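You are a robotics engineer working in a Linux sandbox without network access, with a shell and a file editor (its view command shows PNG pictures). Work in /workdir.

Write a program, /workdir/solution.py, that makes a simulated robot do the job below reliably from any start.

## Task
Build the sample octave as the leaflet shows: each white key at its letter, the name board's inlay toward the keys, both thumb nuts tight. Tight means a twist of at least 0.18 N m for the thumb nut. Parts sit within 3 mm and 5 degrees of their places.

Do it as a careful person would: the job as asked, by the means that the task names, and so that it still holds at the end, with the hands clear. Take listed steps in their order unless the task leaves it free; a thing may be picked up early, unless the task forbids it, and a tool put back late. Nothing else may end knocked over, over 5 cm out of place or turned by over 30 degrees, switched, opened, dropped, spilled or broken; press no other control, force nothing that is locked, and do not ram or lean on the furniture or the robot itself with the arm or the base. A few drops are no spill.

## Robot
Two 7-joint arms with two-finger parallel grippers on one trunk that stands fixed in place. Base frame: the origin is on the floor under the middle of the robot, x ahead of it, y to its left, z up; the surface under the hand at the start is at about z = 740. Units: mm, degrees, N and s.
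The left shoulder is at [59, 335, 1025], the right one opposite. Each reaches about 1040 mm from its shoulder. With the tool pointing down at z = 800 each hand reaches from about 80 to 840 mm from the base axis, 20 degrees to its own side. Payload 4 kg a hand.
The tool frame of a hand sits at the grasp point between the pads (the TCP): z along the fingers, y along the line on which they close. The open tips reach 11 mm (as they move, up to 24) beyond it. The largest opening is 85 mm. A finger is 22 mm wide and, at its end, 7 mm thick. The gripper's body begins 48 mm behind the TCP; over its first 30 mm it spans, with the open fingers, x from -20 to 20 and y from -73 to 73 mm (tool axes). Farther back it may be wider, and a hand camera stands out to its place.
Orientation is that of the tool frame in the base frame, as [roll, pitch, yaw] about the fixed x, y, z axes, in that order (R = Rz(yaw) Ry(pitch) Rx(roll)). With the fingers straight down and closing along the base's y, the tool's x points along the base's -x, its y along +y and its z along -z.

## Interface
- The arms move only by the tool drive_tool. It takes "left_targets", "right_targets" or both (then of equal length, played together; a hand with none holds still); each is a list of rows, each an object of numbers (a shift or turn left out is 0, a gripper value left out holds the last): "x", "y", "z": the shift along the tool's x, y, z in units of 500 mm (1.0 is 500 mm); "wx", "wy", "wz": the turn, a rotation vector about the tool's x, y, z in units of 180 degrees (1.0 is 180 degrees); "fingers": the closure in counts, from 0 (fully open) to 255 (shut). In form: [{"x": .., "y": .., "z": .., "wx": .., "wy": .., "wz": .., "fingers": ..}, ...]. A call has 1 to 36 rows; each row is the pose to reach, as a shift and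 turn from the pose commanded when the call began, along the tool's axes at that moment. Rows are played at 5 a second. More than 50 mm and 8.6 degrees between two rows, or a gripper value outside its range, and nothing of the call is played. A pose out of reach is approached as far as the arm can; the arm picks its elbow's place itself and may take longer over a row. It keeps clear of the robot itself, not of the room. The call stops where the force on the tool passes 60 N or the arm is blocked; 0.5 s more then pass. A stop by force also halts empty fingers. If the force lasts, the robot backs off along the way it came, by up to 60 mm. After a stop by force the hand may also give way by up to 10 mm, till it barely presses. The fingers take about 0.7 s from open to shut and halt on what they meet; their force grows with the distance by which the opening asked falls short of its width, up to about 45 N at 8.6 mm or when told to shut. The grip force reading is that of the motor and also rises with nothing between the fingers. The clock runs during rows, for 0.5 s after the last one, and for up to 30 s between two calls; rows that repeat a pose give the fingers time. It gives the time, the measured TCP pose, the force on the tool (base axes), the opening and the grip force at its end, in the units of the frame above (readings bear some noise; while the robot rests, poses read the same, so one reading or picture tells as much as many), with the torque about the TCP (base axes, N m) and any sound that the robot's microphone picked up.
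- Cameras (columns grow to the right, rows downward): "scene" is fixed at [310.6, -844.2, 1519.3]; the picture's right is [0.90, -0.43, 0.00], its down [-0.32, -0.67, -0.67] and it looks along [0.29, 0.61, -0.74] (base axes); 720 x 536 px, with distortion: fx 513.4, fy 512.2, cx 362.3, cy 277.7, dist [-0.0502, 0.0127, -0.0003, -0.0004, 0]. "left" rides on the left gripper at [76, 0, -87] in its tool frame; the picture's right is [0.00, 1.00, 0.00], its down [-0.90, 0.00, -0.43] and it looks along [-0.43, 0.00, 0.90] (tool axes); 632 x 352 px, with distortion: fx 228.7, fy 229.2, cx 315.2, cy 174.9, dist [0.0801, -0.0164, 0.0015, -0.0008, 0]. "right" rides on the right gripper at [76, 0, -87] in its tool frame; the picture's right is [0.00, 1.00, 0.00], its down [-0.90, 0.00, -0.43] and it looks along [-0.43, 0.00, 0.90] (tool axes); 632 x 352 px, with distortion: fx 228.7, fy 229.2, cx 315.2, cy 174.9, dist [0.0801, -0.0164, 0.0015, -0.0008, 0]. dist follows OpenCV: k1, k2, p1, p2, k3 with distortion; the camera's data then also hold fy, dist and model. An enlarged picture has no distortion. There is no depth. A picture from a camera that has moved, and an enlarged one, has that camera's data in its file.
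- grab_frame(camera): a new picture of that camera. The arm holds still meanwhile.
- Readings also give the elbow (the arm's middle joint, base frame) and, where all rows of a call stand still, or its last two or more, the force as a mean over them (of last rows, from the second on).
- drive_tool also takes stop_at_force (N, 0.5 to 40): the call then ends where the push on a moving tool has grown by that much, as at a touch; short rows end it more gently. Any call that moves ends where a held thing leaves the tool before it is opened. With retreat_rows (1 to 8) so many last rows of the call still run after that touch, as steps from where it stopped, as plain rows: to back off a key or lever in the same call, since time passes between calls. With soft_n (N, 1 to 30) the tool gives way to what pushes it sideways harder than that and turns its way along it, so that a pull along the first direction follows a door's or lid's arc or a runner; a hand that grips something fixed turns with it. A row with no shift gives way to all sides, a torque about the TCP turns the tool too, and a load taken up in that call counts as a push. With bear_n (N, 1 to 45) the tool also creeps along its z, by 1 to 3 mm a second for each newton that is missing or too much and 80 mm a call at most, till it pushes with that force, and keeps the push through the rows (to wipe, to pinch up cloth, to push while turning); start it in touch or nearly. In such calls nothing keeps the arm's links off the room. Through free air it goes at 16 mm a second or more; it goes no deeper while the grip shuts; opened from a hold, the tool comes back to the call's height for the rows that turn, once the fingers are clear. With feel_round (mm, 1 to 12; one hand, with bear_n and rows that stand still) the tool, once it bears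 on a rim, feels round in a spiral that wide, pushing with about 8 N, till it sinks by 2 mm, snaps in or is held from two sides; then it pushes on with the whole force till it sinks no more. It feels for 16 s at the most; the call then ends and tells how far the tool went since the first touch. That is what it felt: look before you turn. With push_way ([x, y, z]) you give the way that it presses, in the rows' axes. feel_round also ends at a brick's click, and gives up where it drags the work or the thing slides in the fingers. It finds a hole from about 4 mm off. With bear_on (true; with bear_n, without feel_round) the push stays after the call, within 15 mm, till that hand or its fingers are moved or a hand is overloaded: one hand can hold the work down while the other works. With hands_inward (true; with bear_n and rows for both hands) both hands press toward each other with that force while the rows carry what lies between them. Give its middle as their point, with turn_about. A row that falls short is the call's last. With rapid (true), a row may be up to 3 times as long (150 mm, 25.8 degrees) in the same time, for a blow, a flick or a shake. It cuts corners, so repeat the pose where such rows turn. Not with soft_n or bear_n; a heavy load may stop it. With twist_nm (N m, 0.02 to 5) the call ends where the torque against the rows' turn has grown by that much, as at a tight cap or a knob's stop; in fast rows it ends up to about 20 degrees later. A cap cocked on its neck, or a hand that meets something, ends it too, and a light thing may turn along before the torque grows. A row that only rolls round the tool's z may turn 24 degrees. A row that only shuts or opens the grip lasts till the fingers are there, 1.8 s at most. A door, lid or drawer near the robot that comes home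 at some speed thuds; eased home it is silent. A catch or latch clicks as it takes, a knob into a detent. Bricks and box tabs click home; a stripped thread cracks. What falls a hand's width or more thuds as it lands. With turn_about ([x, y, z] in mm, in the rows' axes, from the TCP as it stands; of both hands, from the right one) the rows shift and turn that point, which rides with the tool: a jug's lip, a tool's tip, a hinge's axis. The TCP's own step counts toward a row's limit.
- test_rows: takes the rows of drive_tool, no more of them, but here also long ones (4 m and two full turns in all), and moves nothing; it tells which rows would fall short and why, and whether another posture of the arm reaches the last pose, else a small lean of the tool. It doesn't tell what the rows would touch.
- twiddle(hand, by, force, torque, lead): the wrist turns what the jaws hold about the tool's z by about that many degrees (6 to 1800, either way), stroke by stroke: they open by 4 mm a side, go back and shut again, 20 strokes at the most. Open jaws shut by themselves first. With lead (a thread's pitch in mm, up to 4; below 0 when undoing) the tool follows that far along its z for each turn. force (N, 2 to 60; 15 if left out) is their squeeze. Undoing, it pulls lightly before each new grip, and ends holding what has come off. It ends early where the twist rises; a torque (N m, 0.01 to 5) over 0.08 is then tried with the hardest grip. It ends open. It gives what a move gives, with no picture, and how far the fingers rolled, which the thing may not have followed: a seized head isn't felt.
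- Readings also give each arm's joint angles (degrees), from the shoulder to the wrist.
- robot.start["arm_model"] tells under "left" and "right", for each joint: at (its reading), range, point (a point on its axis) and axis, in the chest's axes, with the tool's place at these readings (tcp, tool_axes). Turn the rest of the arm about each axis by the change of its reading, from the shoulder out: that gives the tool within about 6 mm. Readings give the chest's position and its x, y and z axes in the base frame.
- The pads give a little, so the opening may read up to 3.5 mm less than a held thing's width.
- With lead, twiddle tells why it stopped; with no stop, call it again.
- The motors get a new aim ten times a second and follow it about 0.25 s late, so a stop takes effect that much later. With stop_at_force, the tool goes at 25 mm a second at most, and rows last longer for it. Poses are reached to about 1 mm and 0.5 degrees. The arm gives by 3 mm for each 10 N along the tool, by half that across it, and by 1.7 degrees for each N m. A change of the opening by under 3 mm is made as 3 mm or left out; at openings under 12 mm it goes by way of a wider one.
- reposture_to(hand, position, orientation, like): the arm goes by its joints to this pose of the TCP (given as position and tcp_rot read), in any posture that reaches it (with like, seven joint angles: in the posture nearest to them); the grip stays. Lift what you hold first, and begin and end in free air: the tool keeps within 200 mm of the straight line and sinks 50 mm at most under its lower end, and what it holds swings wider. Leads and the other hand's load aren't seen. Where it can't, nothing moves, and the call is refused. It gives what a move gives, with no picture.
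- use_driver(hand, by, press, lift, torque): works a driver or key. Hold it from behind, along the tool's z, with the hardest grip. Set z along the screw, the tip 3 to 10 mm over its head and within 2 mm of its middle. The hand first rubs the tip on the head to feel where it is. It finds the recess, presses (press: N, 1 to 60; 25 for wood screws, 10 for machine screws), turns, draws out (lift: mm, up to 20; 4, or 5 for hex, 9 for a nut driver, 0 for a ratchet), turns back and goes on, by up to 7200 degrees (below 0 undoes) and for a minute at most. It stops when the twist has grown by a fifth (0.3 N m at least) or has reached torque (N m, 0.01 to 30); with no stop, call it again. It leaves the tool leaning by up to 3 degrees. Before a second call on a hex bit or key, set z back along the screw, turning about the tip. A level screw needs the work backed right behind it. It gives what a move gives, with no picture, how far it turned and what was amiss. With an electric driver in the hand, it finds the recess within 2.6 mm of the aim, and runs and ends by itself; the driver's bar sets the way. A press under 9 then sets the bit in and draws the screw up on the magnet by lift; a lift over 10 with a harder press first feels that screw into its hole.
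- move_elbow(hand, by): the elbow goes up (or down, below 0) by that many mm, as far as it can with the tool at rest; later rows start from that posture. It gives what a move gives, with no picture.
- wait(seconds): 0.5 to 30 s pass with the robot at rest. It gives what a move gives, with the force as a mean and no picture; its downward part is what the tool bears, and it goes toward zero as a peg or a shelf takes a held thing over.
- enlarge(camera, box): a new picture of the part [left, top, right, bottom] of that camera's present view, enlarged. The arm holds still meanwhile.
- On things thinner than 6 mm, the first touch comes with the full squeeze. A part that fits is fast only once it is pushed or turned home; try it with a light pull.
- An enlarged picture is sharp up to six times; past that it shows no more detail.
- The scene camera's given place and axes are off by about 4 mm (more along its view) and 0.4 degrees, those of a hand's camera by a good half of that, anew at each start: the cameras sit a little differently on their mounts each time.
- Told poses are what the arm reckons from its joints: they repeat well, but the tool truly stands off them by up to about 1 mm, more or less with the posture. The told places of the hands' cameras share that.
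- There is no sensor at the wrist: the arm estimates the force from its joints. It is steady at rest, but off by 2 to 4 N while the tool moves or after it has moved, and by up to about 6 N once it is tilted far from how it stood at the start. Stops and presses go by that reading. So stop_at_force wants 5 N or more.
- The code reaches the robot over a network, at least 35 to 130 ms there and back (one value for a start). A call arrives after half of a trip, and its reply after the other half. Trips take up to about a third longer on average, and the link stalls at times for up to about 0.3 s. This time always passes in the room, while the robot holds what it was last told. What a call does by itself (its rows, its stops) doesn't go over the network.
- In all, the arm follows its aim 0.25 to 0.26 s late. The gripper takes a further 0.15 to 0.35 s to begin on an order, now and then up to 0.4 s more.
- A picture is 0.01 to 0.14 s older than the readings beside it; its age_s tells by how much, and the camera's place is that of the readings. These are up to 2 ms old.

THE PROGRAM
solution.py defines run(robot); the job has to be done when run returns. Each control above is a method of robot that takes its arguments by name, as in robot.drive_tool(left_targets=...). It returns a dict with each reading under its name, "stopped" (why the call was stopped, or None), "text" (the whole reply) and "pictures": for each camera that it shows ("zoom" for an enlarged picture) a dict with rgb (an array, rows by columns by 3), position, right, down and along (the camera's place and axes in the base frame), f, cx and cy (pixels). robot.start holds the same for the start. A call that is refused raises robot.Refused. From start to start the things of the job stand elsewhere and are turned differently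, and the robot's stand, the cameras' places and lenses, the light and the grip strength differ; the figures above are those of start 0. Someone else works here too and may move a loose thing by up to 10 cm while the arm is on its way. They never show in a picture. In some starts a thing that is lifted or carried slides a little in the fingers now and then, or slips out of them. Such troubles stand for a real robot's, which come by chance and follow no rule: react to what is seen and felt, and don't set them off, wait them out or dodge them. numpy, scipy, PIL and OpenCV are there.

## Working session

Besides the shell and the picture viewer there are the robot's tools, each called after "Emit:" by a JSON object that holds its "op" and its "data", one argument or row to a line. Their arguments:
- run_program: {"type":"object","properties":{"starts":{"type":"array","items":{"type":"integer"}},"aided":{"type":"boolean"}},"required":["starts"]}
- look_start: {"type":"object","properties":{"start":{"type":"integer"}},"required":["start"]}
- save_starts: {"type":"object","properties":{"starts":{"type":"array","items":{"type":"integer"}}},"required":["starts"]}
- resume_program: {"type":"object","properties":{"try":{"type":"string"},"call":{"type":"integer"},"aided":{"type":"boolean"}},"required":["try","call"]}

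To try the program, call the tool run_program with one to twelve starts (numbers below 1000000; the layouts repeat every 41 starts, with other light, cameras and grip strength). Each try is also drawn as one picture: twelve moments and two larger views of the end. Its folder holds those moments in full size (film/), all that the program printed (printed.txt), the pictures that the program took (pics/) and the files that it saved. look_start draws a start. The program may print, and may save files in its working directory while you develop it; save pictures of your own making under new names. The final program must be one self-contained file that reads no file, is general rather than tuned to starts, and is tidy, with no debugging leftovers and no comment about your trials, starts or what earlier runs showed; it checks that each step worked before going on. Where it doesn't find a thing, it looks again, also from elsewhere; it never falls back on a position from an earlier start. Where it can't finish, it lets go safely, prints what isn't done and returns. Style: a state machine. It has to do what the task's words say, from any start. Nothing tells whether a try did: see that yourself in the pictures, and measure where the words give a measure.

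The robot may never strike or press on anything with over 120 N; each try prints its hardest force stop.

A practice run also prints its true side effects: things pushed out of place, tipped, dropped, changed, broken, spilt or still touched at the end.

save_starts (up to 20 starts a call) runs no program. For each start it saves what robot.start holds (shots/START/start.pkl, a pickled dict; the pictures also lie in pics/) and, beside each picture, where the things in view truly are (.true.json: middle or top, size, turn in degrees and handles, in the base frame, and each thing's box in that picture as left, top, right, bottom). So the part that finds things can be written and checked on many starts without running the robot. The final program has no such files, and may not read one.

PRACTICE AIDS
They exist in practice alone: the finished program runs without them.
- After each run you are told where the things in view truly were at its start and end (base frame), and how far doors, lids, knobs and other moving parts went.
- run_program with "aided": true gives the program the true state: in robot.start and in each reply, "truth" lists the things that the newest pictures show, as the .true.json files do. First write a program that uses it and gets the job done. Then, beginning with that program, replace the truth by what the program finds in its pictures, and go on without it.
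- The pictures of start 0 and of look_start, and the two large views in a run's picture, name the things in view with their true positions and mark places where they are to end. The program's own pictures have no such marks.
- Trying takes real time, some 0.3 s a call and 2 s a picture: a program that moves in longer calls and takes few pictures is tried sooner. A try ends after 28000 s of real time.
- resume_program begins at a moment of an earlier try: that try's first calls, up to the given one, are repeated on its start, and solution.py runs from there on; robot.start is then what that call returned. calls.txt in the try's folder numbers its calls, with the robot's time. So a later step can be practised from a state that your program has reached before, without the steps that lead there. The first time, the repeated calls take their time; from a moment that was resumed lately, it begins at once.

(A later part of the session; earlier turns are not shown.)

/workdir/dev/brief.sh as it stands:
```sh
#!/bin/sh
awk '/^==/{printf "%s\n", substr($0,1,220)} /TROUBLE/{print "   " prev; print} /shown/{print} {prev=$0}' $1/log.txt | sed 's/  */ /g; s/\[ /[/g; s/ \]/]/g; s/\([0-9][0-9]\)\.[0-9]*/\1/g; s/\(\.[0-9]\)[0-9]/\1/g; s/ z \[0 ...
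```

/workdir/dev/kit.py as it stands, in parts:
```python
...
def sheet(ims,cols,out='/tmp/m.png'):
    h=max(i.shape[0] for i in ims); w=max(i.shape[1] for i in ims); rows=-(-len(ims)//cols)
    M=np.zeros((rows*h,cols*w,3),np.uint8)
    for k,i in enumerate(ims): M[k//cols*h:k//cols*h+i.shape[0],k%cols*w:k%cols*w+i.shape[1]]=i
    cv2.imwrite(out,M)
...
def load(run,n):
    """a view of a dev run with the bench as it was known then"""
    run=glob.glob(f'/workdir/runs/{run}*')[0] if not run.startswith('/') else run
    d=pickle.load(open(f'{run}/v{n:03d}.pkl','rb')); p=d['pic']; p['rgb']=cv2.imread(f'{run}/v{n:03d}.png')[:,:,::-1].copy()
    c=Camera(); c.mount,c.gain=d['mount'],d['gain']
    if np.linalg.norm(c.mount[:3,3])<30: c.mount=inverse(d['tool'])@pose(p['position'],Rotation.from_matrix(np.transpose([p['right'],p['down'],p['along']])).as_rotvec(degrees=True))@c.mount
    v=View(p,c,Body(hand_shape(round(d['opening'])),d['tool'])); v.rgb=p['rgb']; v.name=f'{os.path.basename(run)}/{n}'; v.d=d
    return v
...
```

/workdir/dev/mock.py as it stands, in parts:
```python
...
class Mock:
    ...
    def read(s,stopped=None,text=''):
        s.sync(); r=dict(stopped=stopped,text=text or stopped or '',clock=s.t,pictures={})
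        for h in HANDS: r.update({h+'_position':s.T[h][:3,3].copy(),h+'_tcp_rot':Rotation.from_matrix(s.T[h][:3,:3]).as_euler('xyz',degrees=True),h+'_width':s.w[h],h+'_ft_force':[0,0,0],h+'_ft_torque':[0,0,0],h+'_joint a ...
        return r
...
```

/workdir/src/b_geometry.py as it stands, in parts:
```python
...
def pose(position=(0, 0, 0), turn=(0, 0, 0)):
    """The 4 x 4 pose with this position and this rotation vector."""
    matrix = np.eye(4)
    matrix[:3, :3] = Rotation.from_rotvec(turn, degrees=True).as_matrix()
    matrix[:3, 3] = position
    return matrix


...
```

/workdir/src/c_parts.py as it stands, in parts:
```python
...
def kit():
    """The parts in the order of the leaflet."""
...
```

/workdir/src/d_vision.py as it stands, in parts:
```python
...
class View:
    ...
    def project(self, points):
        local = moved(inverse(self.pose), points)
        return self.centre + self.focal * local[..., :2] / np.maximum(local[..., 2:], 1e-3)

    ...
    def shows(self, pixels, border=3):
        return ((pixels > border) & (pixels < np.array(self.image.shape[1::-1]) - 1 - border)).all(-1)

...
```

Emit:
{"op": "run_program", "data": {
  "starts": [124,126,128]
}}

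```text
start 124: the program ran to its end; ended at 282 s after 178 calls; force stops 0; side effects: none; picture: runs/034_start124/film.png
truly, at the start (base frame, mm): sample key frame middle [651.0, -61.0, 783.0], turned -89.0 degrees; natural key middle [598.0, 199.0, 755.0], turned -89.0 degrees; sharp key middle [678.0, 154.0, 759.0], turned -91.0 degrees; natural key middle [648.0, -247.0, 755.0], turned -89.0 degrees; sharp key middle [665.0, -288.0, 759.0], turned -88.0 degrees; natural key middle [579.0, -456.0, 755.0], turned -89.0 degrees; natural key middle [562.0, -371.0, 755.0], turned -90.0 degrees; sharp key middle [651.0, 238.0, 759.0], turned -89.0 degrees; natural key middle [592.0, 104.0, 755.0], turned -93.0 degrees; sharp key middle [689.0, -412.0, 759.0], turned -93.0 degrees; natural key middle [602.0, 283.0, 755.0], turned -88.0 degrees; sharp key middle [706.0, 344.0, 759.0], turned -89.0 degrees; natural key middle [651.0, -326.0, 755.0], turned -90.0 degrees; bass key block middle [451.0, 401.0, 784.0], turned -96.0 degrees; treble key block middle [551.0, -519.0, 784.0], turned -93.0 degrees; key slip middle [541.0, 457.0, 757.0], turned -1.0 degrees
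truly, at the end (base frame, mm): sample key frame middle [513.0, -63.0, 783.0], turned -89.0 degrees; natural key middle [529.0, 79.0, 751.0], turned -8.0 degrees; sharp key middle [678.0, 154.0, 759.0], turned -91.0 degrees; natural key middle [648.0, -247.0, 755.0], turned -89.0 degrees; sharp key middle [665.0, -288.0, 759.0], turned -88.0 degrees; natural key middle [579.0, -456.0, 755.0], turned -89.0 degrees; natural key middle [562.0, -371.0, 755.0], turned -90.0 degrees; sharp key middle [651.0, 238.0, 759.0], turned -89.0 degrees; natural key middle [592.0, 105.0, 755.0], turned -93.0 degrees; sharp key middle [689.0, -412.0, 759.0], turned -93.0 degrees; natural key middle [602.0, 283.0, 755.0], turned -88.0 degrees; sharp key middle [706.0, 344.0, 759.0], turned -89.0 degrees; natural key middle [651.0, -326.0, 755.0], turned -90.0 degrees; bass key block middle [451.0, 401.0, 784.0], turned -96.0 degrees; treble key block middle [551.0, -519.0, 784.0], turned -93.0 degrees; key slip middle [541.0, 457.0, 757.0], turned -1.0 degrees
('Not done:', 'key C, key D, key E, sharp 1, sharp 2, key F,

start 126: the program ran to its end; ended at 1126 s after 712 calls; force stops 0; side effects: none; picture: runs/034_start126/film.png
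truly, at the start (base frame, mm): sample key frame middle [704.0, -116.0, 783.0], turned -90.0 degrees; natural key middle [723.0, 137.0, 755.0], turned -90.0 degrees; sharp key middle [724.0, 94.0, 759.0], turned -89.0 degrees; natural key middle [701.0, -284.0, 755.0], turned -90.0 degrees; sharp key middle [684.0, -332.0, 759.0], turned -91.0 degrees; natural key middle [669.0, -511.0, 755.0], turned -91.0 degrees; natural key middle [678.0, -423.0, 755.0], turned -90.0 degrees; sharp key middle [631.0, 185.0, 759.0], turned -85.0 degrees; natural key middle [701.0, 51.0, 755.0], turned 92.0 degrees; sharp key middle [721.0, -472.0, 759.0], turned -89.0 degrees; natural key middle [698.0, 232.0, 755.0], turned -90.0 degrees; sharp key middle [729.0, 273.0, 759.0], turned -88.0 degrees; natural key middle [681.0, -372.0, 755.0], turned -91.0 degrees; bass key block middle [593.0, 345.0, 784.0], turned -96.0 degrees; treble key block middle [567.0, -587.0, 784.0], turned -91.0 degrees; key slip middle [616.0, 406.0, 757.0], turned 4.0 degrees
truly, at the end (base frame, mm): sample key frame middle [489.0, -116.0, 783.0], turned -90.0 degrees; natural key middle [486.0, -45.0, 791.0], turned -90.0 degrees; sharp key middle [421.0, 195.0, 759.0], turned 1.0 degrees; natural key middle [648.0, 122.0, 749.0], turned 1.0 degrees; sharp key middle [684.0, -332.0, 759.0], turned -91.0 degrees; natural key middle [669.0, -511.0, 755.0], turned -91.0 degrees; natural key middle [678.0, -423.0, 755.0], turned -90.0 degrees; sharp key middle [631.0, 185.0, 759.0], turned -85.0 degrees; natural key middle [701.0, 51.0, 755.0], turned 92.0 degrees; sharp key middle [721.0, -472.0, 759.0], turned -89.0 degrees; natural key middle [698.0, 232.0, 755.0], turned -90.0 degrees; sharp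 key middle [729.0, 273.0, 759.0], turned -88.0 degrees; natural key middle [681.0, -372.0, 755.0], turned -91.0 degrees; bass key block middle [593.0, 345.0, 784.0], turned -96.0 degrees; treble key block middle [567.0, -587.0, 784.0], turned -91.0 degrees; key slip middle [616.0, 406.0, 757.0], turned 4.0 degrees
('Not done:', 'key D, key E, sharp 1, sharp 2, key F, key G,

start 128: the program ran to its end; ended at 1328 s after 837 calls; force stops 0; side effects: none; picture: runs/034_start128/film.png
truly, at the start (base frame, mm): sample key frame middle [699.0, -110.0, 783.0], turned -90.0 degrees; natural key middle [700.0, 153.0, 755.0], turned -91.0 degrees; sharp key middle [716.0, 102.0, 759.0], turned -90.0 degrees; natural key middle [678.0, -274.0, 755.0], turned -90.0 degrees; sharp key middle [684.0, -316.0, 759.0], turned -90.0 degrees; natural key middle [690.0, -507.0, 755.0], turned -90.0 degrees; natural key middle [786.0, -430.0, 755.0], turned -89.0 degrees; sharp key middle [716.0, 192.0, 759.0], turned -90.0 degrees; natural key middle [679.0, 65.0, 755.0], turned -90.0 degrees; sharp key middle [716.0, -467.0, 759.0], turned -90.0 degrees; natural key middle [787.0, 236.0, 755.0], turned 93.0 degrees; sharp key middle [667.0, 294.0, 759.0], turned -87.0 degrees; natural key middle [682.0, -369.0, 755.0], turned -89.0 degrees; bass key block middle [560.0, 349.0, 784.0], turned -93.0 degrees; treble key block middle [615.0, -566.0, 784.0], turned -85.0 degrees; key slip middle [554.0, 397.0, 757.0], turned 0.0 degrees
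truly, at the end (base frame, mm): sample key frame middle [492.0, -110.0, 783.0], turned -90.0 degrees; natural key middle [491.0, -39.0, 791.0], turned -90.0 degrees; sharp key middle [667.0, 21.0, 754.0], turned 90.0 degrees; natural key middle [490.0, -63.0, 791.0], turned -90.0 degrees; sharp key middle [515.0, -49.0, 795.0], turned -90.0 degrees; natural key middle [490.0, -86.0, 791.0], turned -90.0 degrees; natural key middle [786.0, -430.0, 755.0], turned -89.0 degrees; sharp key middle [716.0, 192.0, 759.0], turned -90.0 degrees; natural key middle [680.0, 65.0, 755.0], turned -90.0 degrees; sharp key middle [716.0, -467.0, 759.0], turned -90.0 degrees; natural key middle [787.0, 236.0, 755.0], turned 93.0 degrees; sharp key middle [667.0, 294.0, 759.0], turned -87.0 degrees; natural key middle [682.0, -369.0, 755.0], turned -89.0 degrees; bass key block middle [560.0, 349.0, 784.0], turned -93.0 degrees; treble key block middle [615.0, -566.0, 784.0], turned -85.0 degrees; key slip middle [554.0, 397.0, 757.0], turned 0.0 degrees
('Not done:', 'sharp 2, key F, key G, key A, key B, sharp 3,
```

```bash
cd /workdir; for s in 124 126 128; do echo "=== $s"; grep -E 'TROUBLE|SLIP|stray|PROPPED|DROP|^==|no way|^survey|Not done' runs/034_start$s/log.txt | sed 's/  */ /g' | cut -c1-200; done
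```

```text
=== 124
survey call 6 t=18 pic 2
== frame right at [480.73 -64.34 1.13] grip [188.85 0. 40.5 ] z [ 0. 0. -1.] flip False cost 0.0 to [340.73 -64.34 1.13] table 0 cpu 0.1
== key C left at [609.52 203.49 2.92] grip [-42. 0. 28.71] z [ 0. 0. -1.] flip False cost 0.0 to [522.72 11.9 0.89] seat 0 cpu 0.8
 DROP key C at [523. 12. 853. 0. 0. 1.] frame [344. -66. 740. 0. 0. 1.] w 0.0
survey call 78 t=134 pic 39
 stray [329. 22. 30.] last [523. 12. 1.] score 0.58 [541. 64.4 745.6 -88.1 -0.9 0.7]
choose: there is no way to take the key C
survey call 126 t=171 pic 71
 stray [329. 22. 30.] last [541. 77. 1.] score 0.57 [541.3 63.9 745.8 -91. -0.7 1. ]
choose: there is no way to take the key C
Not done: key C, key D, key E, sharp 1, sharp 2, key F, key G, key A, key B, sharp 3, sharp 4, sharp 5, stop rail, left thumb nut, right thumb nut, bass key block, treble key block, key slip, name boa
=== 126
survey call 6 t=17 pic 2
== frame right at [ 534.63 -116.21 0.38] grip [188.85 0. 40.5 ] z [ 0. 0. -1.] flip False cost 0.0 to [ 314.63 -116.21 0.38] table 0 cpu 0.1
== key C left at [735.86 142.74 -0.57] grip [-42. 0. 28.71] z [ 0. 0. -1.] flip False cost 0.0 to [499.12 -40.64 0.29] seat 0 cpu 0.6
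 DROP key C at [628. 60. 854. -0. -0. -0.] frame [ 319. -117. 740. 0. 0. 0.] w 0.0
survey call 78 t=133 pic 39
 stray [329. 22. 30.] last [628. 60. -0.] score 0.76 [689.6 109.9 745.3 -89.1 -1.5 1.8]
== sharp 3 left at [729.65 94.6 0.89] grip [-62. 0. 50.06] z [ 0. 0. -1.] flip False cost 0.0 to [420. 200. 90.89] table 0 cpu 0.7
== key C left at [688.26 121.9 2.04] grip [-42. 0. 24.5] z [ 0. 0. -1.] flip False cost 0.0 to [ 523.83 -6.01 -151.23] table 0 cpu 0.5 turn -90 right [40. 0. 28.71] [ 0. 0. -1.] to [620. 120. 180.]
survey call 175 t=302 pic 82
 stray [329. 22. 30.] last [620. 120. 180.] score 0.84 [620.4 120.3 739.1 -0.5 1. 179.9]
== key C left at [620.31 120.55 179.98] grip [-42. 0. 28.71] z [ 0. 0. -1.] flip True cost 0.0 to [499.44 -39.53 0.39] seat 0 cpu 0.6
== key D right at [ 714.43 -283.5 0.22] grip [-42. 0. 28.71] z [ 0. 0. -1.] flip False cost 0.0 to [499.89 -69.23 0.36] seat 0 cpu 0.3
 DROP key D at [499. -70. 842. -0. -0. 1.] frame [ 320. -117. 740. 0. 0. 0.] w 0.0
survey call 259 t=439 pic 123
 stray [329. 22. 30.] last [499. -70. 1.] score 0.62 [ 544.3 -107.3 806.8 -88.8 8.4 11.2]
 frame:[ 320 -116 0] key D:[542 -95 2]/-90 PROPPED [542. -95. 796. 1. 13. 2.] key E:[ 682 -515 -1] sharp 1:[636 187 5] sharp 2:[735 275 2] key F:[ 691 -417 0] key G:[ 688 50 -178] key A:[712 231 0] ke
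== key D left at [541.56 -94.7 1.73] grip [-42. 0. 28.5] z [ 0. 0. -1.] flip False cost 2.0 to [660. 120. 1.85] table 0 cpu 0.8
survey call 327 t=543 pic 160
 stray [329. 22. 30.] last [660. 120. 2.] score 0.80 [660.6 108.7 747. -88.9 -0.7 2.3]
 frame:[ 320 -116 0] key D:[660 121 2]/-90 PROPPED [660. 121. 736. 1. 1. 2.] key E:[ 682 -515 -1] sharp 1:[636 187 5] sharp 2:[734 274 2] key F:[ 690 -417 0] key G:[ 688 50 -178] key A:[711 231 -1] ke
== key D left at [660. 121.43 1.87] grip [-42. 0. 24.5] z [ 0. 0. -1.] flip False cost 0.0 to [660. 120. 1.88] table 0 cpu 0.3
survey call 395 t=647 pic 196
 stray [329. 22. 30.] last [660. 120. 2.] score 0.80 [661. 108.3 747.3 -89.2 -0.4 2.1]
 frame:[ 320 -116 0] key D:[660 121 2]/-90 PROPPED [660. 121. 736. 1. 1. 2.] key E:[ 682 -515 -2] sharp 1:[636 187 5] sharp 2:[734 274 2] key F:[ 690 -417 0] key G:[ 688 50 -178] key A:[711 231 -1] ke
== key D left at [660.44 120.99 1.62] grip [-42. 0. 24.5] z [ 0. 0. -1.] flip False cost 0.0 to [660. 120. 1.63] table 0 cpu 0.3
survey call 461 t=747 pic 232
 stray [329. 22. 30.] last [660. 120. 2.] score 0.82 [661.1 109. 747.5 -90.2 -0.3 2. ]
 frame:[ 320 -116 0] key D:[661 121 1]/-90 PROPPED [661. 121. 736. -0. 1. 1.] key E:[ 682 -515 -1] sharp 1:[636 187 5] sharp 2:[734 274 2] key F:[ 691 -416 0] key G:[ 688 50 -178] key A:[711 231 -1] k
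== key D left at [660.52 121.46 1.47] grip [-42. 0. 24.5] z [ 0. 0. -1.] flip False cost 0.0 to [660. 120. 1.47] table 0 cpu 0.5
survey call 527 t=845 pic 268
 stray [329. 22. 30.] last [660. 120. 1.] score 0.79 [661.4 108.6 746.9 -88.4 -0.7 2.5]
 frame:[ 320 -116 0] key D:[661 121 2]/-90 PROPPED [661. 121. 736. 2. 1. 2.] key E:[ 682 -515 -1] sharp 1:[636 187 5] sharp 2:[734 275 2] key F:[ 690 -417 0] key G:[ 687 51 -178] key A:[711 231 -1] ke
== key D left at [660.69 121.36 2.03] grip [-42. 0. 24.5] z [ 0. 0. -1.] flip False cost 0.0 to [660. 120. 2.05] table 0 cpu 0.5
survey call 596 t=955 pic 304
 stray [329. 22. 30.] last [660. 120. 2.] score 0.80 [660.9 108.6 747.1 -89.5 -1. 2.6]
 frame:[ 320 -116 0] key D:[660 121 2]/-90 PROPPED [660. 121. 736. 0. 1. 2.] key E:[ 682 -515 -1] sharp 1:[636 187 5] sharp 2:[734 274 2] key F:[ 690 -417 0] key G:[ 688 50 -178] key A:[712 231 -1] ke
== key D left at [660.17 121.22 2.28] grip [-42. 0. 24.5] z [ 0. 0. -1.] flip False cost 0.0 to [660. 120. 2.28] table 0 cpu 0.3
survey call 662 t=1052 pic 340
 stray [329. 22. 30.] last [660. 120. 2.] score 0.80 [661.4 108.4 747.8 -89.6 -1.1 2.4]
Not done: key D, key E, sharp 1, sharp 2, key F, key G, key A, key B, sharp 3, sharp 4, sharp 5, stop rail, left thumb nut, right thumb nut, bass key block, treble key block, key slip, name board
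=== 128
survey call 6 t=17 pic 2
== frame right at [ 530.68 -109.61 -0.2 ] grip [188.85 0. 40.5 ] z [ 0. 0. -1.] flip False cost 0.0 to [ 320.68 -109.61 -0.2 ] table 0 cpu 0.1
== key C left at [712.54 158.37 -0.72] grip [-42. 0. 28.71] z [ 0. 0. -1.] flip False cost 0.0 to [502.35 -35.38 -0.38] seat 0 cpu 0.4
 DROP key C at [513. -24. 853. 0. -0. -0.] frame [ 322. -109. 740. 0. 0. -0.] w 0.0
survey call 78 t=134 pic 39
 stray [329. 22. 30.] last [513. -24. -0.] score 0.62 [576.2 34.1 739.7 -2.8 -0.1 -0.5]
== key C left at [576.21 34.14 -0.49] grip [-42. 0. 41.21] z [ 0. 0. -1.] flip False cost 6.0 to [503.44 -34.6 -0.39] seat 0 cpu 0.6
 TROUBLE the hand met something on its way to the key C
survey call 134 t=221 pic 72
 stray [329. 22. 30.] last [576. 36. -0.] score 0.70 [576. 36.1 739.2 1.5 0.2 -0.5]
== key C left at [576.04 36.06 -0.48] grip [-90. 0. 36.71] z [ 0. 0. -1.] flip False cost 8.0 to [503.22 -34.61 -0.37] seat 0 cpu 1.0
== key D right at [ 690.43 -273.91 0.5 ] grip [-42. 0. 28.71] z [ 0. 0. -1.] flip False cost 0.0 to [502.92 -62.73 -0.28] seat 0 cpu 0.5
 DROP key D at [ 555. -122. 842. 0. -0. -0.] frame [ 323. -109. 740. 0. 0. -0.] w 0.0
survey call 219 t=358 pic 113
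 stray [329. 22. 30.] last [ 555. -122. -0.] score 0.77 [ 620. -185. 784.2 -0.1 12.7 1.1]
 frame:[ 323 -108 0] key D:[ 620 -185 1] PROPPED [ 620. -185. 784. -0. 13. 1.] key E:[ 703 -511 0] sharp 1:[ 689 -315 0] sharp 2:[721 103 0] key F:[ 798 -425 3] key G:[692 67 0] key A:[ 773 237 -178] 
== key D right at [ 619.98 -184.96 1.12] grip [-42. 0. 28.71] z [ 0. 0. -1.] flip False cost 2.0 to [ 460. -440. 91.12] table 0 cpu 0.7
survey call 288 t=467 pic 150
 stray [329. 22. 30.] last [ 460. -440. 91.] score 0.86 [ 459.4 -438.9 738.9 1.1 1.4 91.2]
== key D right at [ 460.18 -438.69 91.21] grip [-42. 0. 28.71] z [ 0. 0. -1.] flip False cost 0.0 to [503.35 -62.47 -0.41] seat 0 cpu 1.1
 TROUBLE the fingers did not close on the key D
survey call 346 t=562 pic 183
 stray [329. 22. 30.] last [ 459. -440. 91.] score 0.80 [ 396.7 -420.9 740.3 7.1 7.2 93.6]
== key D right at [ 400.73 -420.71 93.84] grip [-42. 0. 28.71] z [ 0. 0. -1.] flip False cost 0.0 to [503.2 -62.73 -0.37] seat 0 cpu 1.4
== key E right at [ 702.9 -511.59 -0.05] grip [39.96 0. 28.94] z [ 0.14 0. -0.99] flip False cost 11.7 to [502.62 -91.48 -0.47] seat 0 cpu 0.2
 DROP key E at [ 564. -217. 853. -0. -0. -0.] frame [ 322. -109. 740. 0. 0. -0.] w 0.0
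survey call 428 t=694 pic 224
 stray [329. 22. 30.] last [ 564. -217. -0.] score 0.76 [ 601.1 -295.1 740.1 0.4 0.1 -0.1]
== key E right at [ 601.12 -295.13 -0.1 ] grip [-90. 0. 28.71] z [ 0. 0. -1.] flip False cost 6.0 to [503.18 -90.76 -0.37] seat 0 cpu 0.2
== sharp 1 right at [ 689.28 -315.03 0.38] grip [-62. 0. 50.06] z [ 0. 0. -1.] flip False cost 0.0 to [521.34 -49.25 -0.5 ] seat 3 cpu 0.7
 DROP sharp 1 at [ 564. -115. 844. 0. -0. -0.] frame [ 323. -109. 740. 0. 0. -0.] w 0.0
survey call 509 t=817 pic 265
 stray [278. 12. 37.] last [ 564. -115. -0.] score 0.79 [ 616.3 -190.7 792.6 -88.7 2.8 18.4]
 frame:[ 323 -109 0] sharp 1:[ 613 -179 10]/-90 PROPPED [ 613. -179. 787. 1. 14. 10.] sharp 2:[721 102 0] key F:[ 798 -425 3] key G:[692 67 0] key A:[ 773 238 -178] key B:[ 695 -373 1] sharp 3:[720 19
== sharp 1 right at [ 612.86 -178.89 9.97] grip [40.03 0. 24.77] z [ 0.14 0. -0.99] flip False cost 5.7 to [ 740. -160. 100.23] table 0 cpu 0.3
survey call 577 t=923 pic 302
 stray [278. 12. 37.] last [ 740. -160. 100.] score 0.78 [ 752.6 -156.6 748.8 -70.5 -84. 71.5]
== sharp 1 right at [ 740.04 -158.76 100.14] grip [-28. 0. 24.53] z [ 0. 0. -1.] flip False cost 0.0 to [545.15 -0.21 0. ] table 0 cpu 0.4 turn -90 left [-85. 0. 50.06] [ 0. 0. -1.] to [380. 160. 45.]
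survey call 655 t=1057 pic 339
 stray [278. 12. 37.] last [380. 160. 45.] score 0.68 [379.1 160.7 739.7 0.5 0.2 45.3]
== sharp 1 right at [379.4 160.51 45.31] grip [-62. 0. 50.06] z [ 0. 0. -1.] flip False cost 0.0 to [521.44 -48.71 -0.43] seat 3 cpu 1.4
== sharp 2 left at [720.7 102.35 0. ] grip [-62. 0. 50.06] z [ 0. 0. -1.] flip False cost 0.0 to [521.07 -77.52 -0.5 ] seat 3 cpu 0.7
 DROP sharp 2 at [621. 13. 843. 0. -0. -0.] frame [ 323. -109. 740. 0. 0. -1.] w 0.0
survey call 737 t=1184 pic 380
 stray [278. 12. 37.] last [621. 13. -0.] score 0.62 [ 672.8 21.3 771.6 -179.5 0.4 5.2]
 frame:[ 323 -109 0] sharp 2:[672 15 2]/-90 PROPPED [672. 15. 759. -90. 3. 2.] key F:[ 798 -425 3] key G:[692 67 0] key A:[ 773 238 -178] key B:[ 695 -373 1] sharp 3:[720 193 0] sharp 4:[ 721 -466 0] 
choose: there is no way to take the sharp 2
survey call 785 t=1220 pic 412
 stray [278. 12. 37.] last [672. 15. -0.] score 0.63 [ 672.8 21.6 771.5 -179.6 0.4 5.2]
 frame:[ 323 -109 0] sharp 2:[672 16 2]/-90 PROPPED [672. 16. 759. -90. 3. 2.] key F:[ 798 -425 3] key G:[692 67 0] key A:[ 773 238 -178] key B:[ 695 -373 1] sharp 3:[720 193 0] sharp 4:[ 721 -466 0] 
choose: there is no way to take the sharp 2
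Not done: sharp 2, key F, key G, key A, key B, sharp 3, sharp 4, sharp 5, stop rail, left thumb nut, right thumb nut, bass key block, treble key block, key slip, name board
```

```bash
cd /workdir && python3 - <<'EOF'
import cv2,numpy as np
fs=['runs/034_start124/drop_key_C.png','runs/034_start126/drop_key_D.png','runs/034_start128/drop_key_C.png','runs/034_start128/drop_sharp_2.png']
im=[cv2.resize(cv2.imread(f),(900,567)) for f in fs]
cv2.imwrite('/tmp/m.png',np.vstack([np.hstack(im[:2]),np.hstack(im[2:])]))
EOF
cat dev/resurvey.py dev/show.py; sed -n '/DROP key C/,/DROP key D/p' runs/034_start128/log.txt | cut -c1-220 | head -50
```

```text
"""replays surveys of dev runs with the present finder: resurvey.py run:k[:troubled[:x,y]]"""
exec(open('/workdir/dev/fall.py').read().split("if __name__")[0])
import re
_src=open('/workdir/dev/zdev.py').read(); exec(_src[_src.index('def _restore'):_src.index("if 'RESUME'")])
def D(T): return np.r_[T[:3,3],Rotation.from_matrix(T[:3,:3]).as_euler('ZYX',degrees=True)].round(1)
_best=Search.best
def _best2(self):
    t=time.process_time(); s,T=_best(self); print('   stray',self.shape.size.round(),'last',xyyaw(self.last).round(),'score %.2f'%s,D(T),'%.0fs'%(time.process_time()-t),flush=True); _best2.last=self; return s,T
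Search.best=_best2
_scores=Search.scores
def _scores2(self,poses,*a):
    s=_scores(self,poses,*a)
    if sys._getframe(1).f_code.co_name=='find_strays': print('   rival',s,D(poses[0]))
    return s
Search.scores=_scores2
class FakeRobot: start={}
def job_at(d,f):
    j=Job(FakeRobot); tb=cv2.imread(d+'/table.png',0)
    _restore(j,pickle.load(open(f,'rb')),cv2.imread(d+'/room.png',0)//255,None if tb is None else tb//255); return j
def replay(a):
    run,k,*more=a.split(':'); d=glob.glob(f'/workdir/runs/{run}*')[0]
    c,n0=map(int,re.findall(r'^survey call (\d+) t=\d+ pic (\d+)',open(d+'/log.txt').read(),re.M)[int(k)])
    j=job_at(d,f'{d}/st{c:04d}_survey.pkl'); b=j.bench; vs=views_of(run,n0)
    if more: j.troubled=next(p for p in b.to_do if more[0] in p.name)
    if len(more)>1: x,y=map(float,more[1].split(',')); j.troubled.pose=upright(x,y,TABLE,yaw_of(j.troubled.pose))
    if not os.path.exists(d+'/table.png'): b.table=cv2.dilate(cv2.morphologyEx(b.table,cv2.MORPH_CLOSE,np.ones((61,61),np.uint8)),np.ones((3,3),np.uint8))
    print(a,'troubled',j.troubled and j.troubled.name); t=time.process_time()
    b.find_frame(vs); b.find_parts(j.troubled); j.views=vs
    print('  %.0fs'%(time.process_time()-t),' '.join(f"{p.name}:{'-' if p.pose is None else D(p.pose).round().astype(int)}/{p.turn}{' PROPPED'*int(p.propped)}" for p in b.to_do if p.pose is None or p.turn or p.propped or p is j.troubled),flush=True)
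    return j
exec(open('/workdir/dev/right.py').read().split("exec(open('/workdir/dev/kit.py').read())")[1].split("def chain")[0])
if __name__=='__main__':
  for a in sys.argv[1:]:
    j=replay(a)
    for p in j.bench.loose():
        if p.propped: t=time.process_time(); print('  plan',desc(j.planner.next_transfer(p)),len(j.planner.picks(p)),'%.1fs'%(time.process_time()-t))
import sys
exec(open('/workdir/dev/kit.py').read())
cols=int(sys.argv[1]); sc=float(sys.argv[2]); ims=[]
for a in sys.argv[3:]:
    r,ns=a.split(':')
    for n in ns.split(','):
        if n.endswith('r'):
            v=load(r,int(n[:-1])); im=cv2.resize(v.rgb[:,:,::-1],None,fx=sc,fy=sc,interpolation=cv2.INTER_CUBIC); cv2.putText(im,v.name,(4,16),0,.6,(0,255,255),1); ims.append(im)
        else: ims.append(show(r,int(n),sc))
sheet(ims,cols)
   DROP key C at [513. -24. 853.   0.  -0.  -0.] frame [ 322. -109.  740.    0.    0.   -0.] w 0.0
carry: dropped for the test
recover call 75 t=124 pic 39
survey call 78 t=134 pic 39
   stray [329.  22.  30.] last [513. -24.  -0.] score 0.62 [576.2  34.1 739.7  -2.8  -0.1  -0.5]
  mounts [array([ 73.62,   0.56, -86.5 , -20.18, -19.98,  88.41]), array([ 75.7 ,  -0.2 , -85.34, -19.87, -20.23,  88.37])] rss 560 cpu 100.5
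  frame:[ 323 -109    0] key C:[576  34   0] key D:[ 691 -274    1] key E:[ 703 -511    0] sharp 1:[ 689 -315    0] sharp 2:[721 103   0] key F:[ 798 -424    3] key G:[692  67   0] key A:[ 773  238 -178] key B:[ 695 -373
choose call 126 t=169 pic 71
== key C left at [576.21  34.14  -0.49] grip [-42.     0.    41.21] z [ 0.  0. -1.] flip False cost 6.0 to [503.44 -34.6   -0.39] seat 0 cpu 0.6
approach call 126 t=169 pic 71
   fit v072 6 q 0.99 [-0.68  1.35  0.    0.    0.    0.06]
   fit v072 6 q 0.99 [-0.68 -0.64  0.    0.    0.    0.06]
grip call 130 t=209 pic 72
   off 131 left 13 [ 0.26 -0.12  3.09] [ 0.2  -0.   -0.34] F [-1.3, -0.4, 5.8] J [48.6, 52.1, 30.7, 82.1, -29.7, 54.0, -9.8]
   feel from [ 0.16 -1.52 61.79] [-0.    0.    0.26] to [ 0.26 -0.12  3.09] [ 0.2  -0.   -0.34] F [-1.3 -0.4  5.8] w 20.4
  TROUBLE the hand met something on its way to the key C
grip: the hand met something on its way to the key C
recover call 131 t=213 pic 72
survey call 134 t=221 pic 72
   stray [329.  22.  30.] last [576.  36.  -0.] score 0.70 [576.   36.1 739.2   1.5   0.2  -0.5]
  mounts [array([ 73.62,   0.56, -86.5 , -20.18, -19.98,  88.41]), array([ 75.7 ,  -0.2 , -85.34, -19.87, -20.23,  88.37])] rss 563 cpu 107.4
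  frame:[ 323 -109    0] key C:[576  36   0] key D:[ 690 -274    0] key E:[ 703 -511    0] sharp 1:[ 689 -315    0] sharp 2:[720 103   0] key F:[ 798 -425    3] key G:[692  67   0] key A:[ 773  238 -178] key B:[ 695 -373
choose call 182 t=258 pic 104
== key C left at [576.04  36.06  -0.48] grip [-90.     0.    36.71] z [ 0.  0. -1.] flip False cost 8.0 to [503.22 -34.61  -0.37] seat 0 cpu 1.0
approach call 182 t=258 pic 104
   fit v105 6 q 0.98 [ 0.07 -0.46  0.    0.    0.    0.04]
   fit v105 6 q 0.98 [ 0.07 -0.46  0.    0.    0.    0.04]
grip call 187 t=302 pic 105
   feel from [-0.01  0.51 62.19] [ 0.2  -0.   -0.14] to [-0.71 -0.09 -0.01] [-0.1  -0.1   0.06] F [-0.7 -0.9  0.7] w 27.3
   fit v106 6 q 0.95 [-0.68  0.05  0.    0.    0.   -0.02]
   fit v106 6 q 0.95 [-0.68  0.05  0.    0.    0.   -0.02]
   hold [-0.01  0.31  0.07  0.1  -0.1   0.04] w 12.0 J [22.8, 48.2, -19.4, 90.4, 20.2, 44.9, -50.1]
lift call 190 t=307 pic 106
   like v107 348 q 0.86 slid [0. 0. 0.]
carry call 193 t=310 pic 107
aim call 194 t=313 pic 107
   like v108 348 q 0.80 slid [0. 0. 0.]
   fit v108 64 q 0.98 [-0.29 -0.11  1.32  0.06 -0.02  0.2 ]
   like v109 348 q 0.81 slid [0. 0. 0.]
   fit v109 64 q 0.98 [ 0.09  1.68  1.31  0.1  -0.02 -0.01]
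lower call 198 t=317 pic 109
   feel from [-0.32 -0.94 46.32] [ 0.2  -0.02 -0.22] to [ 0.08 -0.04  1.32] [-0.    0.58 -0.12] F [-0.5 -0.4  2.1] w 12.0
release call 199 t=320 pic 109
check call 201 t=323 pic 109
   fit v110 64 q 0.88 [ 0.16 -0.3   1.27 -0.02  0.05 -0.1 ]
   fit v110 6 q 0.88 [ 0.2   0.04  0.13 -0.07 -0.55 -0.02]
   shown key C [ 0.23  0.05  0.71 -0.09  0.51 -0.02]
choose call 203 t=326 pic 110
== key D right at [ 690.43 -273.91    0.5 ] grip [-42.     0.    28.71] z [ 0.  0. -1.] flip False cost 0.0 to [502.92 -62.73  -0.28] seat 0 cpu 0.5
approach call 203 t=326 pic 110
```

View /tmp/m.png

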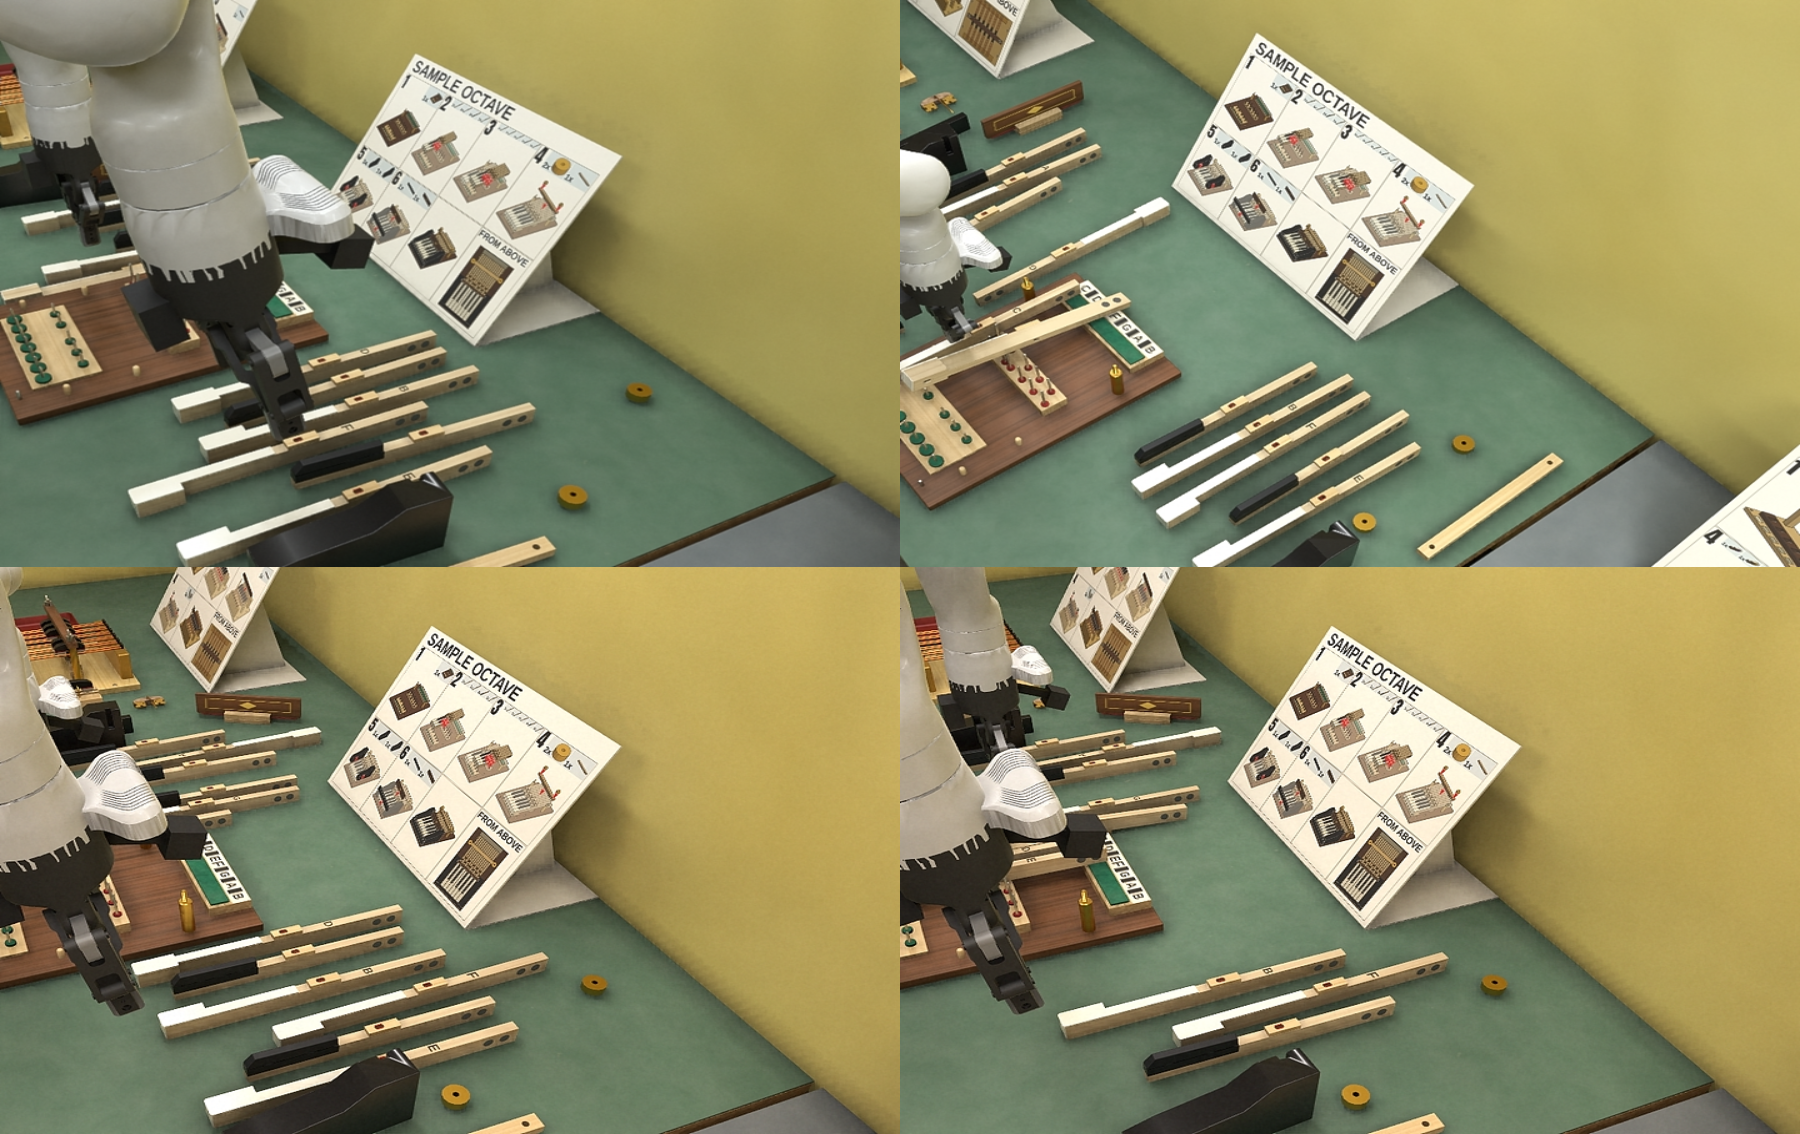

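```bash
cd /workdir && cat > /tmp/near.py <<'EOF'
import sys
exec(open('/workdir/dev/kit.py').read())
ims=[]
for a in sys.argv[1:]:
    run,n0,x,y=a.split(':'); n0=int(n0); p=np.array([float(x),float(y),760])
    vs=[load(run,n) for n in range(n0+1,n0+33)]
    vs=[v for v in vs if v.shows(v.project(p),40)]
    vs.sort(key=lambda v:np.linalg.norm(v.pose[:3,3]-p))
    for v in vs[:3]:
        im=np.ascontiguousarray(v.rgb[:,:,::-1]); cv2.putText(im,v.name,(4,16),0,.6,(0,255,255),1); ims.append(cv2.resize(im,(640,int(640*im.shape[0]/im.shape[1]))))
sheet(ims,3)
EOF
python3 /tmp/near.py 034_start124:39:541:70 034_start128:380:672:20 034_start128:39:576:34
```

```text
(no output)
```

View /tmp/m.png

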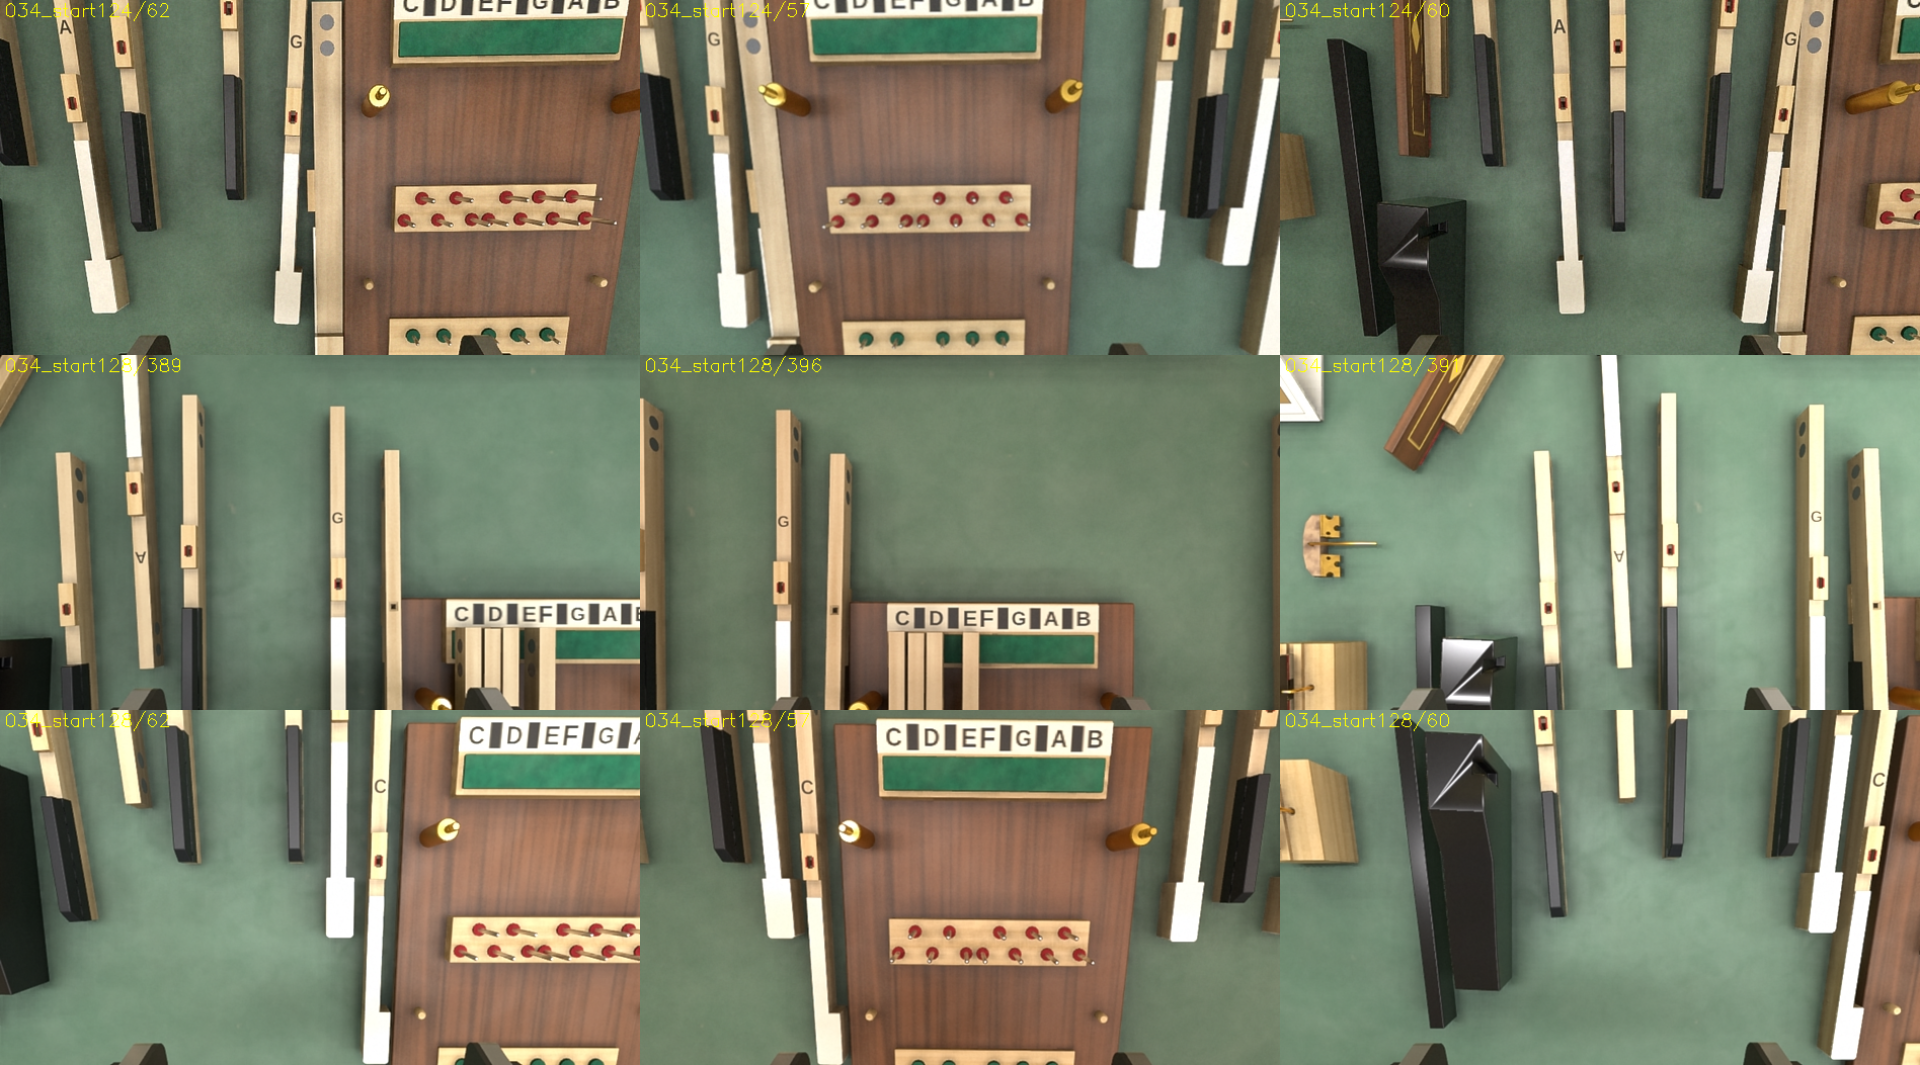

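```bash
cd /workdir; grep -n "slip" dev/topple.py dev/right.py | head; grep -h "RES.*slip\|== key slip" runs/03[012]*/log.txt | sed 's/  */ /g' | cut -c1-220 | head -20
```

```text
dev/topple.py:10:    names=['name board','key slip','stop rail','bass key block','left thumb nut','right thumb nut','key '+'CDEFGAB'[S%7],'sharp 1']+([] if forced else ['treble key block','key '+'CDEFGAB'[(S+3)%7],'sharp 2'])
RES dropped key slip [660.41 454.34 -1.93]
RES key slip trouble the left arm fell short
RES dropped key slip [814.88 395.67 177.1 ]
RES toppled key slip [420. 400. 64.42] sgn -1
RES dropped key slip [501.82 365.25 175.7 ]
RES no pick key slip
RES dropped key slip [ 593.46 462.31 -177. ]
RES toppled key slip [340. 360. 66.13] sgn 1
RES dropped key slip [660.52 457.17 0.27]
RES dropped key slip [814.5 395.9 177.03]
RES dropped key slip [501.93 365.3 175.67]
RES toppled key slip [340. 360. 66.06] sgn 1
== key slip left at [ 337.04 365.6 -114.37] grip [-30. 0. 23.46] z [ 0. 0. -1.] flip True cost 3.0 to [537.81 -4.38 11.78] table 0 cpu 0.3 turn 90 right [30. 0. 50.] [ 0. 0. -1.] to [300. 0. -90.]
RES toppled key slip [380. 520. 178.01] sgn -1
```

```bash
cd /workdir && grep -l "== key slip.*turn 90" runs/03[012]*/log.txt; for f in $(grep -l "== key slip.*turn 90" runs/03[012]*/log.txt); do echo $f; grep -A28 "== key slip.*turn 90" $f | grep -E "fit|like|call" | cut -c1-90 | head -16; done; grep -A22 "== key slip" runs/033_start20/log.txt | grep -E "fit|like" | cut -c1-80
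```

```text
runs/032_start89/log.txt
runs/032_start89/log.txt
approach call 316 t=504 pic 146
   fit v147 1 q 0.81 [-0.16 -1.03 -0.    0.    0.    0.23]
   fit v147 1 q 0.81 [-0.17  0.96 -0.    0.    0.    0.23]
grip call 319 t=542 pic 147
   fit v148 1 q 0.89 [ 0.54  0.53 -0.    0.   -0.   -0.29]
   fit v148 1 q 0.89 [ 0.54  0.53 -0.    0.   -0.   -0.29]
lift call 322 t=547 pic 148
   like v149 529 q 0.90 slid [0. 0. 0.]
carry call 325 t=550 pic 149
hand_over call 328 t=561 pic 149
   like v150 529 q 0.77 slid [ 0.  0. -0.]
carry call 337 t=585 pic 150
aim call 338 t=589 pic 150
lower call 342 t=591 pic 152
release call 343 t=593 pic 152
recover call 345 t=596 pic 152
   fit v376 1 q 0.93 [ 0.7   0.27 -0.   -0.   -0.    0.04]
   fit v376 1 q 0.93 [ 0.7   0.27 -0.   -0.   -0.    0.04]
   fit v377 1 q 0.87 [ 0.26 -0.04 -0.    0.    0.   -0.17]
   fit v377 1 q 0.87 [ 0.26 -0.04 -0.    0.    0.   -0.17]
   like v378 327 q 0.91 slid [ 0. -0. -0.]
   like v379 327 q 0.80 slid [ 0.25 -0.    0.  ]
   fit v379 158 q 0.88 [-1.53 -1.64  1.96 -0.02  0.06  0.25]
   like v380 327 q 0.79 slid [ 0.25 -0.    0.  ]
   fit v380 158 q 0.90 [-1.8  -1.11  1.93 -0.   -0.   -0.02]
   fit v381 158 q 0.93 [-1.27 -0.48  2.71 -0.01  0.06  0.14]
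   fit v381 1 q 1.00 [-0.02  0.01  1.66 -0.    1.21 -0.01]
```

```bash
cd /workdir && python3 dev/show.py 3 1.0 032_start89:147r,148r,149r,150r,151r,152r 033_start20:376r,377r,381r && python3 - <<'EOF'
import cv2,numpy as np
im=cv2.imread('/tmp/m.png'); im=np.uint8(255*(im/255.)**0.5); cv2.imwrite('/tmp/m.png',im)
EOF
```

```text
(no output)
```

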